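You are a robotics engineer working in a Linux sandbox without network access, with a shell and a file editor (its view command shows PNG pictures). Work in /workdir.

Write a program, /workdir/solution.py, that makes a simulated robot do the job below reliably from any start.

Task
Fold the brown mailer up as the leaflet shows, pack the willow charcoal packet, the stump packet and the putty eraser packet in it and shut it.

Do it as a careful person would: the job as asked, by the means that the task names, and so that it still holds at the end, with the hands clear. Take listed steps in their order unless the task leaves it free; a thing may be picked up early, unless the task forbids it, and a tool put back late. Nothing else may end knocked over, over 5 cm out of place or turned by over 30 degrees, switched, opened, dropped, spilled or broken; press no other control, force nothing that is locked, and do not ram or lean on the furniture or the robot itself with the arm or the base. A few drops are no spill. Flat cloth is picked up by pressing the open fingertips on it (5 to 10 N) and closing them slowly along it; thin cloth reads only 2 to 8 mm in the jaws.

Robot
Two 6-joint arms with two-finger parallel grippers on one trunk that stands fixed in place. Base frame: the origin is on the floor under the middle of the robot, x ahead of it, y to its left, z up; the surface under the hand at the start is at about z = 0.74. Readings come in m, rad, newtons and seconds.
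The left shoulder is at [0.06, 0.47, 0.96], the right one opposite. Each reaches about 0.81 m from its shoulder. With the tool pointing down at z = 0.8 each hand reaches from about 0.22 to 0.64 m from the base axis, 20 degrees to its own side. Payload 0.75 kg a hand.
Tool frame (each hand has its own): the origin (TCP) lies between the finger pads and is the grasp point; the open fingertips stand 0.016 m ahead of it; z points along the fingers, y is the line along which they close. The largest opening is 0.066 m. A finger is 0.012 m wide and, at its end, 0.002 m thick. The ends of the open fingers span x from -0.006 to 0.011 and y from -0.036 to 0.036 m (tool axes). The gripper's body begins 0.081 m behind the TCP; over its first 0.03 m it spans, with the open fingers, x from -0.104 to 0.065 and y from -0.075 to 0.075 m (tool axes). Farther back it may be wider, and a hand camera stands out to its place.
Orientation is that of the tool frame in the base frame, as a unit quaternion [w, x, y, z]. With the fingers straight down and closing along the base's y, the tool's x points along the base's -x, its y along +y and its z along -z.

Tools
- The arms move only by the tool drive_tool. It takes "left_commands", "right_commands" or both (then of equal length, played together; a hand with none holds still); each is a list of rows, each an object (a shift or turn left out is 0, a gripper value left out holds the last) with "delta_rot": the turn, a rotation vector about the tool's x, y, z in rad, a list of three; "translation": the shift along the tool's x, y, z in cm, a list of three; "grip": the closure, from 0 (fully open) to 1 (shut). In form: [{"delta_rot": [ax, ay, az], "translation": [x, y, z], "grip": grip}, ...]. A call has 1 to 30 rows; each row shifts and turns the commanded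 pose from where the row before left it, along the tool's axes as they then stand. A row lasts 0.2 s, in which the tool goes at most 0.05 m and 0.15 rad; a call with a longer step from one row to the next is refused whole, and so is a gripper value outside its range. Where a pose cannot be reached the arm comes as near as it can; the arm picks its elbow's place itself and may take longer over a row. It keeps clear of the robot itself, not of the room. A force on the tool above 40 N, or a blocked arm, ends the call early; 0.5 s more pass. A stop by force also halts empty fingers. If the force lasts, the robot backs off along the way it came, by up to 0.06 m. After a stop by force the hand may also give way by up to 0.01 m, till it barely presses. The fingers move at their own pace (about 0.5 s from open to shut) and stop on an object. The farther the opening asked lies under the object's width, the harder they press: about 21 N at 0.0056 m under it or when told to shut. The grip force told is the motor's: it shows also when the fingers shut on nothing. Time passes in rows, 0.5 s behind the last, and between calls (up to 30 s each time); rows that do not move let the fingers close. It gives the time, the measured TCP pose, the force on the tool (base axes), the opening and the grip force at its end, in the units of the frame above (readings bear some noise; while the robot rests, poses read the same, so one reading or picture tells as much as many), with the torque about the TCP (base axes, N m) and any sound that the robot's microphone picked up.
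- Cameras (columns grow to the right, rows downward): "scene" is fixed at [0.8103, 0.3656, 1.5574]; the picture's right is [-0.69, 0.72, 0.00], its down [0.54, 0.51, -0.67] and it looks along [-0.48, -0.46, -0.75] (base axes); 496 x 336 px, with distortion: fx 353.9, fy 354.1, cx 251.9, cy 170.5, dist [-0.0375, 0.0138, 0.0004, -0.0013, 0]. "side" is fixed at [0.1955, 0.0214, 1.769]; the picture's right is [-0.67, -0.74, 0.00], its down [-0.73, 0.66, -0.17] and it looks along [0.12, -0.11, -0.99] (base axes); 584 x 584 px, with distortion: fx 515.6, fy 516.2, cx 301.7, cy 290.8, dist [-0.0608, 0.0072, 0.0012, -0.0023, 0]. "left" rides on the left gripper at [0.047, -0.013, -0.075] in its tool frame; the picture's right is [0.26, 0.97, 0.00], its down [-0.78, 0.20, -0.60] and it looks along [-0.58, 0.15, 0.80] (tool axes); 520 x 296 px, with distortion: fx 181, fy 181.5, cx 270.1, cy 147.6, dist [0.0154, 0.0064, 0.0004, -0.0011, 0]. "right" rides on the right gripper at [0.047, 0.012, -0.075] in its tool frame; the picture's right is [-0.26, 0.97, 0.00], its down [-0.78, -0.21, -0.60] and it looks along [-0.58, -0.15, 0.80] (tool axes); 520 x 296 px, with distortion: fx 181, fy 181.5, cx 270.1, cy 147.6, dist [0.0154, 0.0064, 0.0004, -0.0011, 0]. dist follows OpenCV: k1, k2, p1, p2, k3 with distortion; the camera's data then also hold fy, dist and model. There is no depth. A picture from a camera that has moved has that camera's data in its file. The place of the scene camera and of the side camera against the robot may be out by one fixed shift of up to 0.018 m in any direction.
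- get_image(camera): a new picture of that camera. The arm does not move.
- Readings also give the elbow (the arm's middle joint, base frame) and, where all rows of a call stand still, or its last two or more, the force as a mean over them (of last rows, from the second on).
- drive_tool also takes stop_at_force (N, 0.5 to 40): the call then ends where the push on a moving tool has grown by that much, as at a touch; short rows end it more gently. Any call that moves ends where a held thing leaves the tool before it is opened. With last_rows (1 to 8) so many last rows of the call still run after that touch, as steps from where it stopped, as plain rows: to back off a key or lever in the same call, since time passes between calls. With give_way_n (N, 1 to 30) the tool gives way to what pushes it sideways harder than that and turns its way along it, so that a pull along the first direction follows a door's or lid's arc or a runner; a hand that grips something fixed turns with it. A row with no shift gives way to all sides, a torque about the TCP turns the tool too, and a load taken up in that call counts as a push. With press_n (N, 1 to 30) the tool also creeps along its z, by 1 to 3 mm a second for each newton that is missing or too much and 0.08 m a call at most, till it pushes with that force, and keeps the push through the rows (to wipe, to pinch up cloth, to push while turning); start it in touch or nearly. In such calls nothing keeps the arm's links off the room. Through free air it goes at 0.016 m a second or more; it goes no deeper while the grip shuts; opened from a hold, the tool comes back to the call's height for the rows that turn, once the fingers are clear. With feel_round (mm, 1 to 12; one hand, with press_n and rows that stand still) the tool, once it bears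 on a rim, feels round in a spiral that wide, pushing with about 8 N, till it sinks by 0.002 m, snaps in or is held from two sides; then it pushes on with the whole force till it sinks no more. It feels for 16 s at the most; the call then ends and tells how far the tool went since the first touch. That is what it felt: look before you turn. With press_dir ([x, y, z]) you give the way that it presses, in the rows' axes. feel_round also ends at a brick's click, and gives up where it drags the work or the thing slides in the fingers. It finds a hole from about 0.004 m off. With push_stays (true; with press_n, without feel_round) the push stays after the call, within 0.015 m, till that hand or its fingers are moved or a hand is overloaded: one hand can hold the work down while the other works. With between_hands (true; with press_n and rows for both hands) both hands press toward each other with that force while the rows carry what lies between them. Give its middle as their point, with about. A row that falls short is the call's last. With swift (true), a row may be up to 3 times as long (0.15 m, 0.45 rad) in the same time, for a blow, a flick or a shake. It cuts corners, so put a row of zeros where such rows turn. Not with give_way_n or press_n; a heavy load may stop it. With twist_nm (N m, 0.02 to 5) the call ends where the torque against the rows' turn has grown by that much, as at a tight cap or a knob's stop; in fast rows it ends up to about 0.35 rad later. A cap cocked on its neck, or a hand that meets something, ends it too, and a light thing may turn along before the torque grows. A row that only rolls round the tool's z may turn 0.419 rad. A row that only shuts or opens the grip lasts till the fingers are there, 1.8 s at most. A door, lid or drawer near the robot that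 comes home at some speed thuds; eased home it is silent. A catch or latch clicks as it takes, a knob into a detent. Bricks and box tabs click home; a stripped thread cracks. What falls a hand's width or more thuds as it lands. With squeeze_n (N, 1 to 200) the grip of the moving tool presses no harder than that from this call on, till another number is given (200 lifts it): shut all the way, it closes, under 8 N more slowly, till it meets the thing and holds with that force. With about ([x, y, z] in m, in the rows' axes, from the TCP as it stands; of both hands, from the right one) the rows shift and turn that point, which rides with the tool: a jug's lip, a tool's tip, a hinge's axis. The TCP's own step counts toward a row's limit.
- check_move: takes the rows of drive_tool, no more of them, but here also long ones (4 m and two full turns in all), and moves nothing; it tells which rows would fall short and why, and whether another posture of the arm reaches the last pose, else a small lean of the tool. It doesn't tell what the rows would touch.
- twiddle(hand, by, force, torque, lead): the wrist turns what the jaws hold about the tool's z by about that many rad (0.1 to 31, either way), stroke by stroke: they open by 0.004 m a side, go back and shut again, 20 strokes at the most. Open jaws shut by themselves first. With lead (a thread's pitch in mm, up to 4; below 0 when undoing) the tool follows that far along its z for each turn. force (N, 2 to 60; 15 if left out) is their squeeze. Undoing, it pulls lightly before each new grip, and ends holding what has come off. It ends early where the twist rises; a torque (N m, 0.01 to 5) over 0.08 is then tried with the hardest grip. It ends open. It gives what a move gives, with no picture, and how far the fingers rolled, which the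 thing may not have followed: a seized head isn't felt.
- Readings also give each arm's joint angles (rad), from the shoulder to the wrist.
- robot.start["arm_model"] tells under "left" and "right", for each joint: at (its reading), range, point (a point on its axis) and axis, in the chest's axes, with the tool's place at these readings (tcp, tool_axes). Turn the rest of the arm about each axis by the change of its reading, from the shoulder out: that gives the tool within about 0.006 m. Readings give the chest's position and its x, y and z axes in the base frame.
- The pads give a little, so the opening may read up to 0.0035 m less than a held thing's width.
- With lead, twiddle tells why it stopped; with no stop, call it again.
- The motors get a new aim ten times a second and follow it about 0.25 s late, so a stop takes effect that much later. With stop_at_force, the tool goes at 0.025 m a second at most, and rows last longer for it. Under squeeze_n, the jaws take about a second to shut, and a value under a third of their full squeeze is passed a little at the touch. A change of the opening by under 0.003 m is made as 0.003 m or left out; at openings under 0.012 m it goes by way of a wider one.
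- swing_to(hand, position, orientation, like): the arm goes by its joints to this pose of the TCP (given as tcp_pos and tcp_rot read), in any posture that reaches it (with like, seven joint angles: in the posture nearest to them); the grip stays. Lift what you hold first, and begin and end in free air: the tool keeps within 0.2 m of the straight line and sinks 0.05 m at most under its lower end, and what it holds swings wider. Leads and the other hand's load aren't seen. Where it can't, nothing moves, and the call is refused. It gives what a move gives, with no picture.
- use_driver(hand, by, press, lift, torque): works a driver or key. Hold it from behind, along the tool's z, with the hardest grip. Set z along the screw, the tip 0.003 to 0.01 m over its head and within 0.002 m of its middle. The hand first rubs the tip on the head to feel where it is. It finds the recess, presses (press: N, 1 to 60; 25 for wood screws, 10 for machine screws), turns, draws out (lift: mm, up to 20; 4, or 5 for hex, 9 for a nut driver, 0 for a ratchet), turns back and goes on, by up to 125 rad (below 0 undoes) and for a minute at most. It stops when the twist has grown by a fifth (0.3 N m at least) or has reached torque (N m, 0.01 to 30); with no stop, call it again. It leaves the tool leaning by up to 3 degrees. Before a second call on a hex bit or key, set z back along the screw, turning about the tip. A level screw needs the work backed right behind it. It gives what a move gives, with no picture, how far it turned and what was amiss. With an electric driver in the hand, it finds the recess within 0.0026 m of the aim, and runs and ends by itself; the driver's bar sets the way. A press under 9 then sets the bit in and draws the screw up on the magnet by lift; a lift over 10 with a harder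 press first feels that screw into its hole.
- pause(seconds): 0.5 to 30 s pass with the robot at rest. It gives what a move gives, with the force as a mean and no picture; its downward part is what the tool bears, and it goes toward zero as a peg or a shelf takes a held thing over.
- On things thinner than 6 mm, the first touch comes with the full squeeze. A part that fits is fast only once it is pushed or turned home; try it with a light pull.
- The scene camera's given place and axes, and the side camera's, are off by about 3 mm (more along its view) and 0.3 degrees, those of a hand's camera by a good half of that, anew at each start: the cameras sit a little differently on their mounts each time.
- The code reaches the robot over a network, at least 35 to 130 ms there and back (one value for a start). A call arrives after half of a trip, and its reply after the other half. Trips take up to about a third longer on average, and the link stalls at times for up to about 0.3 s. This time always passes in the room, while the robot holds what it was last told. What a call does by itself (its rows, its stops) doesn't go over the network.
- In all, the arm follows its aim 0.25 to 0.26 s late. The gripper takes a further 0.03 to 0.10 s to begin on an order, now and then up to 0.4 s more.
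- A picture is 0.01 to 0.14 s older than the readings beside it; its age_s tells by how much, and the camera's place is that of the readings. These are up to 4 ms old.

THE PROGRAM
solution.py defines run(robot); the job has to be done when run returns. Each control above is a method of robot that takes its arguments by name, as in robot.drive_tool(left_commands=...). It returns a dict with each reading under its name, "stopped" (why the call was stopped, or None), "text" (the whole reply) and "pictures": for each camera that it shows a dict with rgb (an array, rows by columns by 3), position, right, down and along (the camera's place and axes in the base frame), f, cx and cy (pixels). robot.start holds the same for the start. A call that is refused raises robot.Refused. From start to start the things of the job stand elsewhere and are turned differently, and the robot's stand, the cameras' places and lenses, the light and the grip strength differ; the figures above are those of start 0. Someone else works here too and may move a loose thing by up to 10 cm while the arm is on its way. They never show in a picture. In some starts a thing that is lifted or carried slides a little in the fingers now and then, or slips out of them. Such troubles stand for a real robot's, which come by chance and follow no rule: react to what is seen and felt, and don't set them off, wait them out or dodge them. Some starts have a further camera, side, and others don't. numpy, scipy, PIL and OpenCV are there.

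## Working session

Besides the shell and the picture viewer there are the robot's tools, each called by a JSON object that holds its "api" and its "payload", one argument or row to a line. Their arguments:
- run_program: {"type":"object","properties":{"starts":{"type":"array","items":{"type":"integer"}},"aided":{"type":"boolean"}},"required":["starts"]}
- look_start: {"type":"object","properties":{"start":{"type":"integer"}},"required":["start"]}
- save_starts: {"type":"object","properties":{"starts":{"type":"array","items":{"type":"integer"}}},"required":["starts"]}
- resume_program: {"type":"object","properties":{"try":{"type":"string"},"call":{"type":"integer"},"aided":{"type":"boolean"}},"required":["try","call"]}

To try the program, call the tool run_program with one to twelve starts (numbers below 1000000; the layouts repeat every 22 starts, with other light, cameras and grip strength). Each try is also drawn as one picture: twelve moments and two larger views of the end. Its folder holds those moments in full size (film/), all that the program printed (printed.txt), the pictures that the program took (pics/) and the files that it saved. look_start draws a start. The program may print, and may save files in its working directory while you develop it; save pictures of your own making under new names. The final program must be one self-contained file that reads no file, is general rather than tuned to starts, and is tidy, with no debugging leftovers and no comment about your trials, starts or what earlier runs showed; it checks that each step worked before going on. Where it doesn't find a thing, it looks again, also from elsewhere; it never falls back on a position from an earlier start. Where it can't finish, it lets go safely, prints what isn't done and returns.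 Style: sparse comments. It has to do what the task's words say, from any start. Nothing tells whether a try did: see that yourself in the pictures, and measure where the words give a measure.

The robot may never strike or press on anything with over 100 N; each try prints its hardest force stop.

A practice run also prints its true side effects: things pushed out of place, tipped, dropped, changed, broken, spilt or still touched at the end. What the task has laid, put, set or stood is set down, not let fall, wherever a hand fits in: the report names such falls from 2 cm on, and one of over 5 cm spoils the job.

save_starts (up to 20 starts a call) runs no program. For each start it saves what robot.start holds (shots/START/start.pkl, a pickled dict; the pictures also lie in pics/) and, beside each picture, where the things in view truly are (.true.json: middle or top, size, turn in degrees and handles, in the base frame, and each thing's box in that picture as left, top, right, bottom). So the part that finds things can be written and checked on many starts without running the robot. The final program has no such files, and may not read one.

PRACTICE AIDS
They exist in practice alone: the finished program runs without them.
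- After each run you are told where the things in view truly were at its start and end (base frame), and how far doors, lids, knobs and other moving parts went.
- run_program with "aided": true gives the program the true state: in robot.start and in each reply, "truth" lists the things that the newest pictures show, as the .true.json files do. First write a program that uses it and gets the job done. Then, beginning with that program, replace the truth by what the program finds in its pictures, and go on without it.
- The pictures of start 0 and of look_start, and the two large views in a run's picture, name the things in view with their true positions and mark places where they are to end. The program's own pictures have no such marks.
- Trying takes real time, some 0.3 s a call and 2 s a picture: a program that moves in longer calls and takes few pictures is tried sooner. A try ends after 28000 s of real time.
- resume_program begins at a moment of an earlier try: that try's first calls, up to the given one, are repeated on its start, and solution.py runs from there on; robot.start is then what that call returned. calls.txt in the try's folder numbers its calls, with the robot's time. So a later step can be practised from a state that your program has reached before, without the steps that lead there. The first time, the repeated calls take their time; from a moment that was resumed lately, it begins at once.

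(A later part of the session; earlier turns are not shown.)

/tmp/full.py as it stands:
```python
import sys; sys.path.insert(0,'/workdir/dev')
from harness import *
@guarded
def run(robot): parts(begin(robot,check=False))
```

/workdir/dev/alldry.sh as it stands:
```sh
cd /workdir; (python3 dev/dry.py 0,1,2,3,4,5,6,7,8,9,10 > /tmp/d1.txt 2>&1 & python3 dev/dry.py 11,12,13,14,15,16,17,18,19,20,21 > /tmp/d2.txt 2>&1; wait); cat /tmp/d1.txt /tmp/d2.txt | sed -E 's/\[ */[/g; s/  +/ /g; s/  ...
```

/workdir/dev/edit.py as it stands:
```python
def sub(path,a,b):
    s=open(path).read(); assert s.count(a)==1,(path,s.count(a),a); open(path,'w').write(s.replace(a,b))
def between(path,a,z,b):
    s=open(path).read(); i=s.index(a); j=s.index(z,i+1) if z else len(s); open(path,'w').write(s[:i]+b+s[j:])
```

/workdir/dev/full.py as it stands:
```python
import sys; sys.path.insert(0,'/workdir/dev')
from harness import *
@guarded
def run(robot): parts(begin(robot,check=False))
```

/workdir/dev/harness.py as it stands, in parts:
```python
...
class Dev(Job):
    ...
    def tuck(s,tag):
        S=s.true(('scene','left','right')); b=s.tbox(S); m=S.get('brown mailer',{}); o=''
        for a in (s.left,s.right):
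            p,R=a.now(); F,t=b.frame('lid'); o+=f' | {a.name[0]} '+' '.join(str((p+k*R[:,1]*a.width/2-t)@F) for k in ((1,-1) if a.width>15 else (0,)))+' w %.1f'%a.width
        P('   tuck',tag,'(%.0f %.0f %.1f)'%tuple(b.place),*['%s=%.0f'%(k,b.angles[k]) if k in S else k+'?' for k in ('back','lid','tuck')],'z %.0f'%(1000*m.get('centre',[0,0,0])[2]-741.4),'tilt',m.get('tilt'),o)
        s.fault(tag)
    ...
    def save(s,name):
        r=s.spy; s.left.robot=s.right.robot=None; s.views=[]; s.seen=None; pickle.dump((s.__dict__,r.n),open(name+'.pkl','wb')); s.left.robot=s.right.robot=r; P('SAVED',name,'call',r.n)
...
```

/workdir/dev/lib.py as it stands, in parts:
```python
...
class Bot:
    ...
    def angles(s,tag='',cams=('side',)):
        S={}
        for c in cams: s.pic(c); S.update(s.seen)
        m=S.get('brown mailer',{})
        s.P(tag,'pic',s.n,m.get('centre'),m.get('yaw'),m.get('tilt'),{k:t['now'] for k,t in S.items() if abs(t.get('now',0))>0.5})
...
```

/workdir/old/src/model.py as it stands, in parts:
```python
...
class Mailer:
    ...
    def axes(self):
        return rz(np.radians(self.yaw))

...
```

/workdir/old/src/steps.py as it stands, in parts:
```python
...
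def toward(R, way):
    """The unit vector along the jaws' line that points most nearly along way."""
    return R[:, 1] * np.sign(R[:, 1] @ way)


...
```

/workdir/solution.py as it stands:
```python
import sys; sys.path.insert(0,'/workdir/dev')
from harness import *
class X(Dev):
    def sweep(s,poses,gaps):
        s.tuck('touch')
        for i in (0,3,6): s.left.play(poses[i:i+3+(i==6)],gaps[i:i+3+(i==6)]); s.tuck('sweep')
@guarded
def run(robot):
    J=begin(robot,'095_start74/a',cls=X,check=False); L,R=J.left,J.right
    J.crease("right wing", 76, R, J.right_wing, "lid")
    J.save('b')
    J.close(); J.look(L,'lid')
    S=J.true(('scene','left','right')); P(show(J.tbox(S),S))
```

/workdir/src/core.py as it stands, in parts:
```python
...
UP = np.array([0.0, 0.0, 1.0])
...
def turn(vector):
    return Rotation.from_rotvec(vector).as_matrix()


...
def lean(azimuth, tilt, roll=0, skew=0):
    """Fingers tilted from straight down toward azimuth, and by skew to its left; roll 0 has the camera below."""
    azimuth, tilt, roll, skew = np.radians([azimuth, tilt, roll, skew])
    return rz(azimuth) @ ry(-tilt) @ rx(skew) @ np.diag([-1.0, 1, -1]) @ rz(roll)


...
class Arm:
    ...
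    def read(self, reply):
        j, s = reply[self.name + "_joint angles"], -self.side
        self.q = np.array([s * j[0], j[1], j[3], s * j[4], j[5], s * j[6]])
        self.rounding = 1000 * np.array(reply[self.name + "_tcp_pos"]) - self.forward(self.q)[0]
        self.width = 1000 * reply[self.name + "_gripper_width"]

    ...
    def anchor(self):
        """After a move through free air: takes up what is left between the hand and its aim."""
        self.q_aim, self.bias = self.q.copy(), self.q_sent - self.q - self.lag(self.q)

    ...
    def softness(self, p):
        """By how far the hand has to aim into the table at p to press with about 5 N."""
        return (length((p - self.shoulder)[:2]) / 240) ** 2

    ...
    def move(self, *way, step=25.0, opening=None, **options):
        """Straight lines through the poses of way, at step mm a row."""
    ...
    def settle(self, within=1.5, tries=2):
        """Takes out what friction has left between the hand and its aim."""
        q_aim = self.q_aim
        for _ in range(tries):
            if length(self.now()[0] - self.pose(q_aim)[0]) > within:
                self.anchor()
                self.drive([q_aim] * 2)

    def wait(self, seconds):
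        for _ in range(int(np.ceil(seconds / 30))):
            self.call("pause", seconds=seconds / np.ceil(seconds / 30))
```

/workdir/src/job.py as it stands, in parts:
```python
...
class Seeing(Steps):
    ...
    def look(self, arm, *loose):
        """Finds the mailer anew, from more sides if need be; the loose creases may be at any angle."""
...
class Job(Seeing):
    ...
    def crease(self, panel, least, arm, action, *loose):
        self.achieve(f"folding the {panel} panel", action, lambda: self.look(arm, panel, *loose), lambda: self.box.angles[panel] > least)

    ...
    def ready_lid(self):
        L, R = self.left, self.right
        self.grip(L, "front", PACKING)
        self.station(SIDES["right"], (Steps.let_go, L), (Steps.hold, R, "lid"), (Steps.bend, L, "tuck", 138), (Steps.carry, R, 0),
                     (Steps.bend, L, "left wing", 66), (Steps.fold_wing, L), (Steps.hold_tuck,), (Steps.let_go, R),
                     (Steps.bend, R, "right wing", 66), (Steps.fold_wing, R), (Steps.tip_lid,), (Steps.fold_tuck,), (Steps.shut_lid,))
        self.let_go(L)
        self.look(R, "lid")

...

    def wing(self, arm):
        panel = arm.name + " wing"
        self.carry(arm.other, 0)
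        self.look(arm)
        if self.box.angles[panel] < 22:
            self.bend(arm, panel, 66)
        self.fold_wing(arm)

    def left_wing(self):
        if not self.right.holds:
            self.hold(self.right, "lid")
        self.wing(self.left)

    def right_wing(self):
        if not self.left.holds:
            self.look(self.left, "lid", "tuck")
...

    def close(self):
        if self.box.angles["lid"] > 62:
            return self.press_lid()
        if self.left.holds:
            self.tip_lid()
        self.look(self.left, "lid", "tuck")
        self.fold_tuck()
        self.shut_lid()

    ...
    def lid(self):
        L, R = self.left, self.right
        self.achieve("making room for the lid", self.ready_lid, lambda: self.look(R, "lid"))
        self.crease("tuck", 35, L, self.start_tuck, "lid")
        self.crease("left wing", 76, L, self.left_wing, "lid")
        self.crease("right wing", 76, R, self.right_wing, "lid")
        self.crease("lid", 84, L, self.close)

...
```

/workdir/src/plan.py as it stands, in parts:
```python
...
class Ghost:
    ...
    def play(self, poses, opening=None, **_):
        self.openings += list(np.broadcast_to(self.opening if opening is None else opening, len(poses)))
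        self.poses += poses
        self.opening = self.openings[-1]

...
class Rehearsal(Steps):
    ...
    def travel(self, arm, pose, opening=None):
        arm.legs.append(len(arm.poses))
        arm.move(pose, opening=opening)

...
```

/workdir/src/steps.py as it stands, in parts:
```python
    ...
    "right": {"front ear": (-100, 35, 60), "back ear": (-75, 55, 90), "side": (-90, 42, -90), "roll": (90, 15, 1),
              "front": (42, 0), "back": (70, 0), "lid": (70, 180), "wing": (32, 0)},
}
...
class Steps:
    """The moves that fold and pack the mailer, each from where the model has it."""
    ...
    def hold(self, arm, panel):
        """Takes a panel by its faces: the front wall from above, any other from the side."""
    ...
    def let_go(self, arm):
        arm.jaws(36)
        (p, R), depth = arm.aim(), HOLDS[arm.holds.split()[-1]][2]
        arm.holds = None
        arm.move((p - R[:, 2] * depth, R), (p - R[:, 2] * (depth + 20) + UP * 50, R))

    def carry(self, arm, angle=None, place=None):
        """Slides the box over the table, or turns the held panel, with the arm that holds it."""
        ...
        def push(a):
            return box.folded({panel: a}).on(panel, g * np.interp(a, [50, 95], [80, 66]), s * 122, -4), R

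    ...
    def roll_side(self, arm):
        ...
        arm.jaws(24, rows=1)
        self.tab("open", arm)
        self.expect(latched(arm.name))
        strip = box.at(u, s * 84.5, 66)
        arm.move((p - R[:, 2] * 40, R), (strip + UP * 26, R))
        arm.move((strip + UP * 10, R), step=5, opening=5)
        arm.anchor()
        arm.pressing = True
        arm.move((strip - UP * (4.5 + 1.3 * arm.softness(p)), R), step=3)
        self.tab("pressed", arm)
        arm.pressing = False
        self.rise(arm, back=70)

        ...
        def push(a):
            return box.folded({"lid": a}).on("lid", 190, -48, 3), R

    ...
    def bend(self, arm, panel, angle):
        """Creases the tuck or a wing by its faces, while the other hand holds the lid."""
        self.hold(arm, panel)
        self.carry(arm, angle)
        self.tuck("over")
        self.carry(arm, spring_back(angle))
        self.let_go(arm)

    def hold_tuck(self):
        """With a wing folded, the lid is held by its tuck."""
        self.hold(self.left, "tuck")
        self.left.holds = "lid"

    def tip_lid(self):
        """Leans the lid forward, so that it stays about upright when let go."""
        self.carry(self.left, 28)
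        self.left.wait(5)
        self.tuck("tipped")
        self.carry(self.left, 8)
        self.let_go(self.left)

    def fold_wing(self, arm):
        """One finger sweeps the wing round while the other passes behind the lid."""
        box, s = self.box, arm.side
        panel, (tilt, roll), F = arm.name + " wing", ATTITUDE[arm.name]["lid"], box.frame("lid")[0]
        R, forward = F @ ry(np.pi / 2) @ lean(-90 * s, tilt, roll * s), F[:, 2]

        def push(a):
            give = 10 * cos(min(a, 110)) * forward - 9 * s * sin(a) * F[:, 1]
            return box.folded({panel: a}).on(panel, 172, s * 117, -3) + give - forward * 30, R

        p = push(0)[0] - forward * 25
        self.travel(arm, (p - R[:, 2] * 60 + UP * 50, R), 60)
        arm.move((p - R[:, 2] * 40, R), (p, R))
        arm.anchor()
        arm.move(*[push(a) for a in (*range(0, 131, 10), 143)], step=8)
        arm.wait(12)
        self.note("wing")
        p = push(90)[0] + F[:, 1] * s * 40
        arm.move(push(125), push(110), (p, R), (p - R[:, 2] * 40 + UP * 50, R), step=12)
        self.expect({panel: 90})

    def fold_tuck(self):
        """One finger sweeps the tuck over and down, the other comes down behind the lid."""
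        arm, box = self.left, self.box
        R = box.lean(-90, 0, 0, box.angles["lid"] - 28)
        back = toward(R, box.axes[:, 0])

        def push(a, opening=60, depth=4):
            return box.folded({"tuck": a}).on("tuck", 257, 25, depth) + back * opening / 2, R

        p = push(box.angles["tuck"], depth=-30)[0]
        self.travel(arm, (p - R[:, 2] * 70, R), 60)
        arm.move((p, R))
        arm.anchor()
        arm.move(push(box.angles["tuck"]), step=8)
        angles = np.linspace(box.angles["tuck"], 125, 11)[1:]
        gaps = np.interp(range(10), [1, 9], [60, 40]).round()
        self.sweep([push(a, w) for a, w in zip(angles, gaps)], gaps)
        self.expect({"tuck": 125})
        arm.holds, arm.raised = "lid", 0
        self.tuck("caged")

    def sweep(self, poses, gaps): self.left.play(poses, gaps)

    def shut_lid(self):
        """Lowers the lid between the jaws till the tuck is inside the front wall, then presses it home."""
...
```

```bash
cd /workdir && cp solution.py dev/exp_cage.py && python3 - <<'E'
import sys; sys.path.insert(0,'dev')
from edit import *
sub('src/steps.py','''        self.carry(self.left, 28)
        self.left.wait(5)
        self.tuck("tipped")
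        self.carry(self.left, 8)
''','''        self.carry(self.left, 44)
        self.left.wait(5)
        self.tuck("tipped")
        self.carry(self.left, 16)
''')
sub('src/steps.py','''        """Leans the lid forward, so that it stays about upright when let go."""''','''        """Bends the lid so far forward that it leans over the box when let go."""''')
sub('src/steps.py','''        R = box.lean(-90, 0, 0, box.angles["lid"] - 28)
        back''','''        R = box.lean(-90, 0, 0, max(box.angles["lid"] - 28, -16))
        back''')
sub('src/steps.py','''        self.travel(arm, (p - R[:, 2] * 70, R), 60)
        arm.move((p, R))
        arm.anchor()
        arm.move(push(box''','''        self.travel(arm, (p + UP * 40, turn(np.radians(-15) * box.axes[:, 0]) @ R), 60)
        arm.move((p, R))
        arm.anchor()
        arm.move(push(box''')
E
cp dev/full.py solution.py; bash dev/alldry.sh; python3 - <<'E'
import sys; sys.path[:0]=['/workdir/src']
from core import *
print(turn(np.radians(-15)*np.array([1,0,0]))@[0,0,-1], lean(-90,15)[:,2])
E
```

```text
start 0 margins 15 21 17 9 12 17 16 14 15 16 17 26 14 14 14 14 14 14 14 time 1000
start 1 margins 16 21 16 18 17 11 13 21 17 17 26 14 14 14 14 14 14 8 time 971
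start 2 margins 15 21 17 9 12 17 16 14 15 18 17 26 14 14 14 14 14 14 14 time 998
start 3 margins 15 14 16 18 17 16 14 15 18 17 26 14 14 14 14 14 14 14 time 970
start 4 margins 15 14 16 18 17 16 9 22 11 17 26 14 14 14 14 14 14 13 time 968
start 5 margins 15 14 16 17 16 13 6 21 15 17 26 14 14 14 14 14 14 14 time 975
 right back ear right_ear/sweep_ear | room 5 [401. -99. 778.]
start 6 margins 15 21 17 9 12 17 16 14 15 14 17 26 14 14 14 14 14 14 14 time 990
start 7 margins 15 14 16 18 17 16 14 15 16 17 26 14 14 14 14 14 14 14 time 966
start 8 margins 24 15 21 17 9 12 17 16 14 15 18 17 26 14 14 14 14 14 14 14 time 1001
start 9 margins 15 14 16 18 17 16 14 15 22 17 26 14 14 14 14 14 14 14 time 963
start 10 margins 16 21 16 16 15 16 14 15 23 17 26 5 5 15 16 15 21 14 time 985
start 11 margins 15 14 16 18 17 16 14 15 16 17 26 14 14 14 14 14 14 14 time 970
start 12 margins 15 14 16 18 17 16 14 14 18 17 26 14 14 14 14 14 14 14 time 968
start 13 margins 15 14 16 16 15 15 11 14 14 17 26 14 14 14 14 8 8 12 time 998
start 14 margins 16 21 16 17 16 11 9 21 18 17 26 14 14 14 14 14 14 8 time 971
start 15 margins 24 15 21 17 9 12 17 16 13 14 21 17 26 14 14 14 14 14 14 12 time 1016
start 16 margins 15 21 17 9 12 17 16 14 15 14 17 26 14 14 14 14 14 14 14 time 987
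start 17 margins 15 14 16 18 17 16 14 15 24 17 26 14 14 14 14 14 14 14 time 962
start 18 margins 16 21 12 18 17 4 4 7 10 10 9 17 13 13 13 13 15 16 10 time 984
 rolling in the left wall roll_side | room 5 [190. 230. 830.]
 rolling in the left wall let_go | room 3 [349. -67. 776.]
start 19 margins 15 14 16 18 17 16 14 15 15 17 26 14 14 14 14 15 26 14 time 969
start 20 margins 15 14 16 16 15 8 13 16 13 15 15 14 14 14 14 14 14 8 time 988
start 21 margins 15 14 16 16 15 14 5 14 10 17 26 14 14 14 14 14 14 8 time 965
 right back ear right_ear/sweep_ear | room 5 [353. -68. 778.]
[ 0.         -0.25881905 -0.96592583] [ 1.58480958e-17 -2.58819045e-01 -9.65925826e-01]
```

```bash
cd /workdir && python3 - <<'E'
import sys; sys.path.insert(0,'dev')
from edit import *
sub('src/steps.py','''        R = box.lean(-90, 0, 0, max(box.angles["lid"] - 28, -16))
        back = toward(R, box.axes[:, 0])
''','''        skew = max(box.angles["lid"] - 28, -16)
        R = box.lean(-90, 0, 0, skew)
        back = toward(R, box.axes[:, 0])
''')
sub('src/steps.py','''turn(np.radians(-15) * box.axes[:, 0]) @ R''','''box.lean(-90, 15, 0, skew)''')
s=open('dev/exp_cage.py').read().replace("095_start74/a","096_start74/b").replace('''    J.crease("right wing", 76, R, J.right_wing, "lid")
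    J.save('b')
''','')
open('solution.py','w').write(s); open('dev/exp_cage.py','w').write(s)
E
```

```text
(no output)
```

{"api": "resume_program", "payload": {
  "try": "096_start74",
  "call": 542,
  "aided": true
}}

```text
start 74: the program ran to its end; ended at 1111 s after 49 calls; force stops 0; side effects: none; picture: runs/097_start74/film.png
truly, at the start (base frame, m): brown mailer middle [0.353, 0.026, 0.741], turned -128.0 degrees; willow charcoal packet middle [0.334, -0.309, 0.766], turned 94.0 degrees; brown mailer inside top [0.356, 0.023, 0.743], turned -128.0 degrees; stump packet middle [0.419, -0.303, 0.766], turned 94.0 degrees; putty eraser packet middle [0.504, -0.297, 0.766], turned 94.0 degrees; goods board middle [0.419, -0.303, 0.749], turned 94.0 degrees; brown mailer front wall middle [0.288, 0.077, 0.741], turned to 0.0 degrees (shut 90.0, open 0.0); brown mailer right front ear middle [0.223, -0.008, 0.741], turned to -0.0 degrees (shut 90.0, open 0.0); brown mailer right lid wing middle [0.421, -0.154, 0.741], turned to 0.0 degrees (shut 90.0, open 0.0); brown mailer right outer wall middle [0.279, -0.068, 0.741], turned to -0.0 degrees (shut 90.0, open 0.0); brown mailer right back ear middle [0.351, -0.109, 0.741], turned to 0.0 degrees (shut 90.0, open 0.0); brown mailer right inner wall middle [0.236, -0.123, 0.741], turned to -0.0 degrees (shut 90.0, open 0.0); brown mailer left front ear middle [0.355, 0.161, 0.741], turned to -0.0 degrees (shut 90.0, open 0.0); brown mailer right wall top middle [0.257, -0.096, 0.741], turned to -0.0 degrees (shut 90.0, open 0.0); brown mailer back wall middle [0.419, -0.026, 0.741], turned to -0.0 degrees (shut 90.0, open 0.0); brown mailer left outer wall middle [0.427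, 0.12, 0.741], turned to -0.0 degrees (shut 90.0, open 0.0)
truly, at the end (base frame, m): brown mailer middle [0.385, 0.095, 0.741], turned -93.0 degrees; willow charcoal packet middle [0.374, 0.104, 0.751], turned 89.0 degrees; stump packet middle [0.375, 0.098, 0.767], turned 88.0 degrees; putty eraser packet middle [0.376, 0.099, 0.783], turned 89.0 degrees; brown mailer left wall top middle [0.39, 0.18, 0.804], turned to 93.6 degrees (shut 90.0, open 0.0); brown mailer left lid wing middle [0.391, 0.172, 0.779], turned to 90.9 degrees (shut 90.0, open 0.0); brown mailer left outer wall middle [0.39, 0.184, 0.773], turned to 89.6 degrees (shut 90.0, open 0.0); brown mailer left inner wall middle [0.39, 0.177, 0.773], turned to 85.7 degrees (shut 90.0, open 0.0); brown mailer lid middle [0.385, 0.095, 0.802], turned to 91.5 degrees (shut 90.0, open 0.0); brown mailer right wall top middle [0.38, 0.01, 0.804], turned to 93.8 degrees (shut 90.0, open 0.0); brown mailer front wall middle [0.333, 0.098, 0.773], turned to 89.2 degrees (shut 90.0, open 0.0); brown mailer tuck flap middle [0.336, 0.098, 0.772], turned to 88.1 degrees (shut 90.0, open 0.0); brown mailer right lid wing middle [0.382, 0.018, 0.779], turned to 89.0 degrees (shut 90.0, open 0.0); brown mailer right outer wall middle [0.38, 0.007, 0.773], turned to 89.6 degrees (shut 90.0, open 0.0); brown mailer right inner wall middle [0.38, 0.014, 0.773], turned to 85.5 degrees (shut 90.0, open 0.0); brown mailer back wall middle [0.436, 0.092, 0.773], turned to 91.2 degrees (shut 90.0, open 0.0)
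truly, parts that move: brown mailer front wall turns from 90 (shut) to 0 (open) degrees: 0 at the start, 0 to 90.4 on the way, 89.2 at the end; brown mailer right front ear turns from 90 (shut) to 0 (open) degrees: -0 at the start, -0 to -0 on the way, -0 at the end; brown mailer right lid wing turns from 90 (shut) to 0 (open) degrees: 0 at the start, 0 to 148 on the way, 89 at the end; brown mailer right outer wall turns from 90 (shut) to 0 (open) degrees: -0 at the start, -0 to 89.6 on the way, 89.6 at the end; brown mailer right back ear turns from 90 (shut) to 0 (open) degrees: 0 at the start, 0 to 0 on the way, 0 at the end; brown mailer right inner wall turns from 90 (shut) to 0 (open) degrees: -0 at the start, -0 to 85.5 on the way, 85.5 at the end; brown mailer left front ear turns from 90 (shut) to 0 (open) degrees: -0 at the start, -0 to 89.5 on the way, 89.5 at the end; brown mailer right wall top turns from 90 (shut) to 0 (open) degrees: -0 at the start, -0 to 93.9 on the way, 93.8 at the end
```

```bash
cd /workdir; cut -c1-150 runs/097_start74/log.txt
```

```text
   tuck tipped (371 94 -1.9) back=91 lid=43 tuck=70 z -0 tilt 0  | l [224.6  32.5  26.5] w 2.0 | r [ 318.2 -108.8  -43.4] [ 278.7 -143.   -83.9] w 66.
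look l #553 t1086 (380 91 -4.0) lid=11 tuck=68 ag 0.76 | z -0 tilt 0 err [ 2.2 -1.8  0.2] 
   tuck touch (377 93 -4.2) back=90 lid=11 tuck=77 z -0 tilt 0  | l [199.   22.9 -15.4] [226.2  22.9  38.2] w 60.1 | r [ 312.2 -110.4   77.9] [ 301.3 
   tuck sweep (378 93 -4.2) back=90 lid=12 tuck=94 z -0 tilt 0  | l [186.5  23.4 -11.1] [213.3  23.2  39.4] w 57.2 | r [ 313.9 -110.2   74.6] [ 302.  
   tuck sweep (378 93 -4.2) back=90 lid=12 tuck=110 z -0 tilt 0  | l [179.1  23.1  -5.8] [202.7  23.1  37.5] w 49.3 | r [ 314.9 -110.3   72.9] [ 302.4
   tuck sweep (386 92 -5.4) back=90 lid=16 tuck=130 z -0 tilt 0  | l [171.3  23.5  -1.1] [191.5  22.7  31.3] w 38.2 | r [ 321.1 -111.4   66.2] [ 304.9
   tuck caged (386 92 -5.4) back=90 lid=16 tuck=130 z -0 tilt 0  | l [171.3  23.5  -1.1] [191.5  22.7  31.3] w 38.2 | r [ 321.1 -111.4   66.2] [ 304.9
   tuck tuck in (387 93 -4.0) back=91 lid=56 tuck=126 z -0 tilt 0  | l [173.6  22.4  -2.3] [192.8  22.   32.3] w 39.6 | r [ 315.3 -111.1  -85. ] [ 266
   tuck pressed (381 95 -3.6) back=91 lid=92 tuck=88 z -0 tilt 0  | l [170.9  22.1  -2.7] [224.7  22.2 -14.7] w 55.1 | r [ 224.1 -111.5 -185.9] [ 166.
look l #587 t1110 (383 93 -3.6) lid=99 ag 0.78 | z -0 tilt 0 err [ 1.6 -1.6  0.1] lid+8 Rwing+11
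(381 95 -3.6) front=89 back=91 lid=92 tuck=88 Lfe=89? Lbe=89? Lwing=91 Louter=90 Ltop=94 Linner=86 Rfe=89? Rbe=89? Rwing=89 Router=90 Rtop=94 Rinner=8
```

```bash
cd /workdir && python3 - <<'E'
import sys; sys.path.insert(0,'dev')
from edit import *
sub('src/steps.py','''        gaps = np.interp(range(10), [1, 9], [60, 40]).round()
        self.sweep([push(a, w) for a, w in zip(angles, gaps)], gaps)
''','''        gaps = np.repeat([56, 52, 48, 44, 40], 2)
        arm.play([push(a, w) for a, w in zip(angles, gaps)], gaps)
''')
sub('src/steps.py','''
    def sweep(self, poses, gaps): self.left.play(poses, gaps)
''','')
sub('src/steps.py','''    def hold_tuck(self):
        """With a wing folded, the lid is held by its tuck."""
        self.hold(self.left, "tuck")
        self.left.holds = "lid"
''','''    def hold_lid(self, arm):
        """Takes the lid from the side, or by its tuck where the wing is in the way."""
        self.hold(arm, "lid" if self.box.angles[arm.name + " wing"] < 15 else "tuck")
        arm.holds = "lid"
''')
sub('src/steps.py','''"front": (42, 0), "back": (70, 0), "lid": (70, 180), "wing": (32, 0)},''','''"front": (42, 0), "back": (70, 0), "lid": (70, 180), "tuck": (70, 180), "wing": (32, 0)},''')
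sub('src/steps.py','''(*range(0, 131, 10), 143)], step=8)''','''range(0, 148, 7)], step=8)''')
sub('src/steps.py','''(4.5 + 1.3 * arm.softness(p))''','''(6 + 1.8 * arm.softness(p))''')
sub('src/job.py','''(Steps.fold_wing, L), (Steps.hold_tuck,), (Steps.let_go, R),''','''(Steps.fold_wing, L), (Steps.hold_lid, L), (Steps.let_go, R),''')
between('src/job.py','    def wing(self, arm):','    def close(self):','''    def wing(self, arm):
        panel, holder = arm.name + " wing", arm.other
        if not holder.holds:
            self.look(holder, "lid", "tuck")
            self.hold_lid(holder)
        if arm.holds:
            self.let_go(arm)
        self.carry(holder, 0)
        holder.settle(4, 1)
        self.look(arm)
        if self.box.angles[panel] < 22:
            self.bend(arm, panel, 66)
        self.fold_wing(arm)

''')
sub('src/job.py','''        self.crease("left wing", 76, L, self.left_wing, "lid")
        self.crease("right wing", 76, R, self.right_wing, "lid")
''','''        for arm in (L, R):
            self.crease(arm.name + " wing", 83, arm, partial(self.wing, arm), "lid")
''')
E
sed -n '/def ready_lid/,/def walls/p' src/job.py; sed -n '/def lid(self)/,/def begin/p' src/job.py; cat dev/faulty.py
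```

```text
    def ready_lid(self):
        L, R = self.left, self.right
        self.grip(L, "front", PACKING)
        self.station(SIDES["right"], (Steps.let_go, L), (Steps.hold, R, "lid"), (Steps.bend, L, "tuck", 138), (Steps.carry, R, 0),
                     (Steps.bend, L, "left wing", 66), (Steps.fold_wing, L), (Steps.hold_lid, L), (Steps.let_go, R),
                     (Steps.bend, R, "right wing", 66), (Steps.fold_wing, R), (Steps.tip_lid,), (Steps.fold_tuck,), (Steps.shut_lid,))
        self.let_go(L)
        self.look(R, "lid")

    def start_tuck(self):
        if not self.right.holds:
            self.hold(self.right, "lid")
        self.look(self.left, "lid")
        self.bend(self.left, "tuck", 138)

    def wing(self, arm):
        panel, holder = arm.name + " wing", arm.other
        if not holder.holds:
            self.look(holder, "lid", "tuck")
            self.hold_lid(holder)
        if arm.holds:
            self.let_go(arm)
        self.carry(holder, 0)
        holder.settle(4, 1)
        self.look(arm)
        if self.box.angles[panel] < 22:
            self.bend(arm, panel, 66)
        self.fold_wing(arm)

    def close(self):
        if self.box.angles["lid"] > 62:
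            return self.press_lid()
        if self.left.holds:
            self.tip_lid()
        self.look(self.left, "lid", "tuck")
        self.fold_tuck()
        self.shut_lid()

    def walls(self):
    def lid(self):
        L, R = self.left, self.right
        self.achieve("making room for the lid", self.ready_lid, lambda: self.look(R, "lid"))
        self.crease("tuck", 35, L, self.start_tuck, "lid")
        for arm in (L, R):
            self.crease(arm.name + " wing", 83, arm, partial(self.wing, arm), "lid")
        self.crease("lid", 84, L, self.close)

    def begin(self):
import sys,os; sys.path.insert(0,'/workdir/dev')
from harness import *
FAULTS={66:[('rolling in the left','down')],67:[('rolling in the right','down')],68:[('rolling in the left','shut'),('stump','carried',1)],69:[('rolling in the right','shut'),('lid panel','caged')],
 70:[('willow','carried',1)],71:[('right wing','wing 130')],72:[('putty','carried',1),('left wing','wing 130')],73:[('lid panel','tuck in')]}
@guarded
def run(robot):
    J=begin(robot,check=False)
    if 'start' in os.getcwd(): J.faults=FAULTS.get(int(os.getcwd().split('start')[-1].split('/')[0]),())
    parts(J)
```

```bash
cd /workdir; ls; wc -l src/*.py; ls runs | tail -20
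```

```text
dev
old
pics
runs
shots
solution.py
src
start0
v
  277 src/core.py
  489 src/job.py
  123 src/model.py
  129 src/plan.py
  253 src/see.py
  427 src/steps.py
 1698 total
093_start73
093_start74
093_start75
093_start76
093_start77
094_start78
094_start79
094_start80
094_start81
094_start82
094_start83
094_start84
094_start85
094_start86
094_start87
094_start88
094_start89
095_start74
096_start74
097_start74
```

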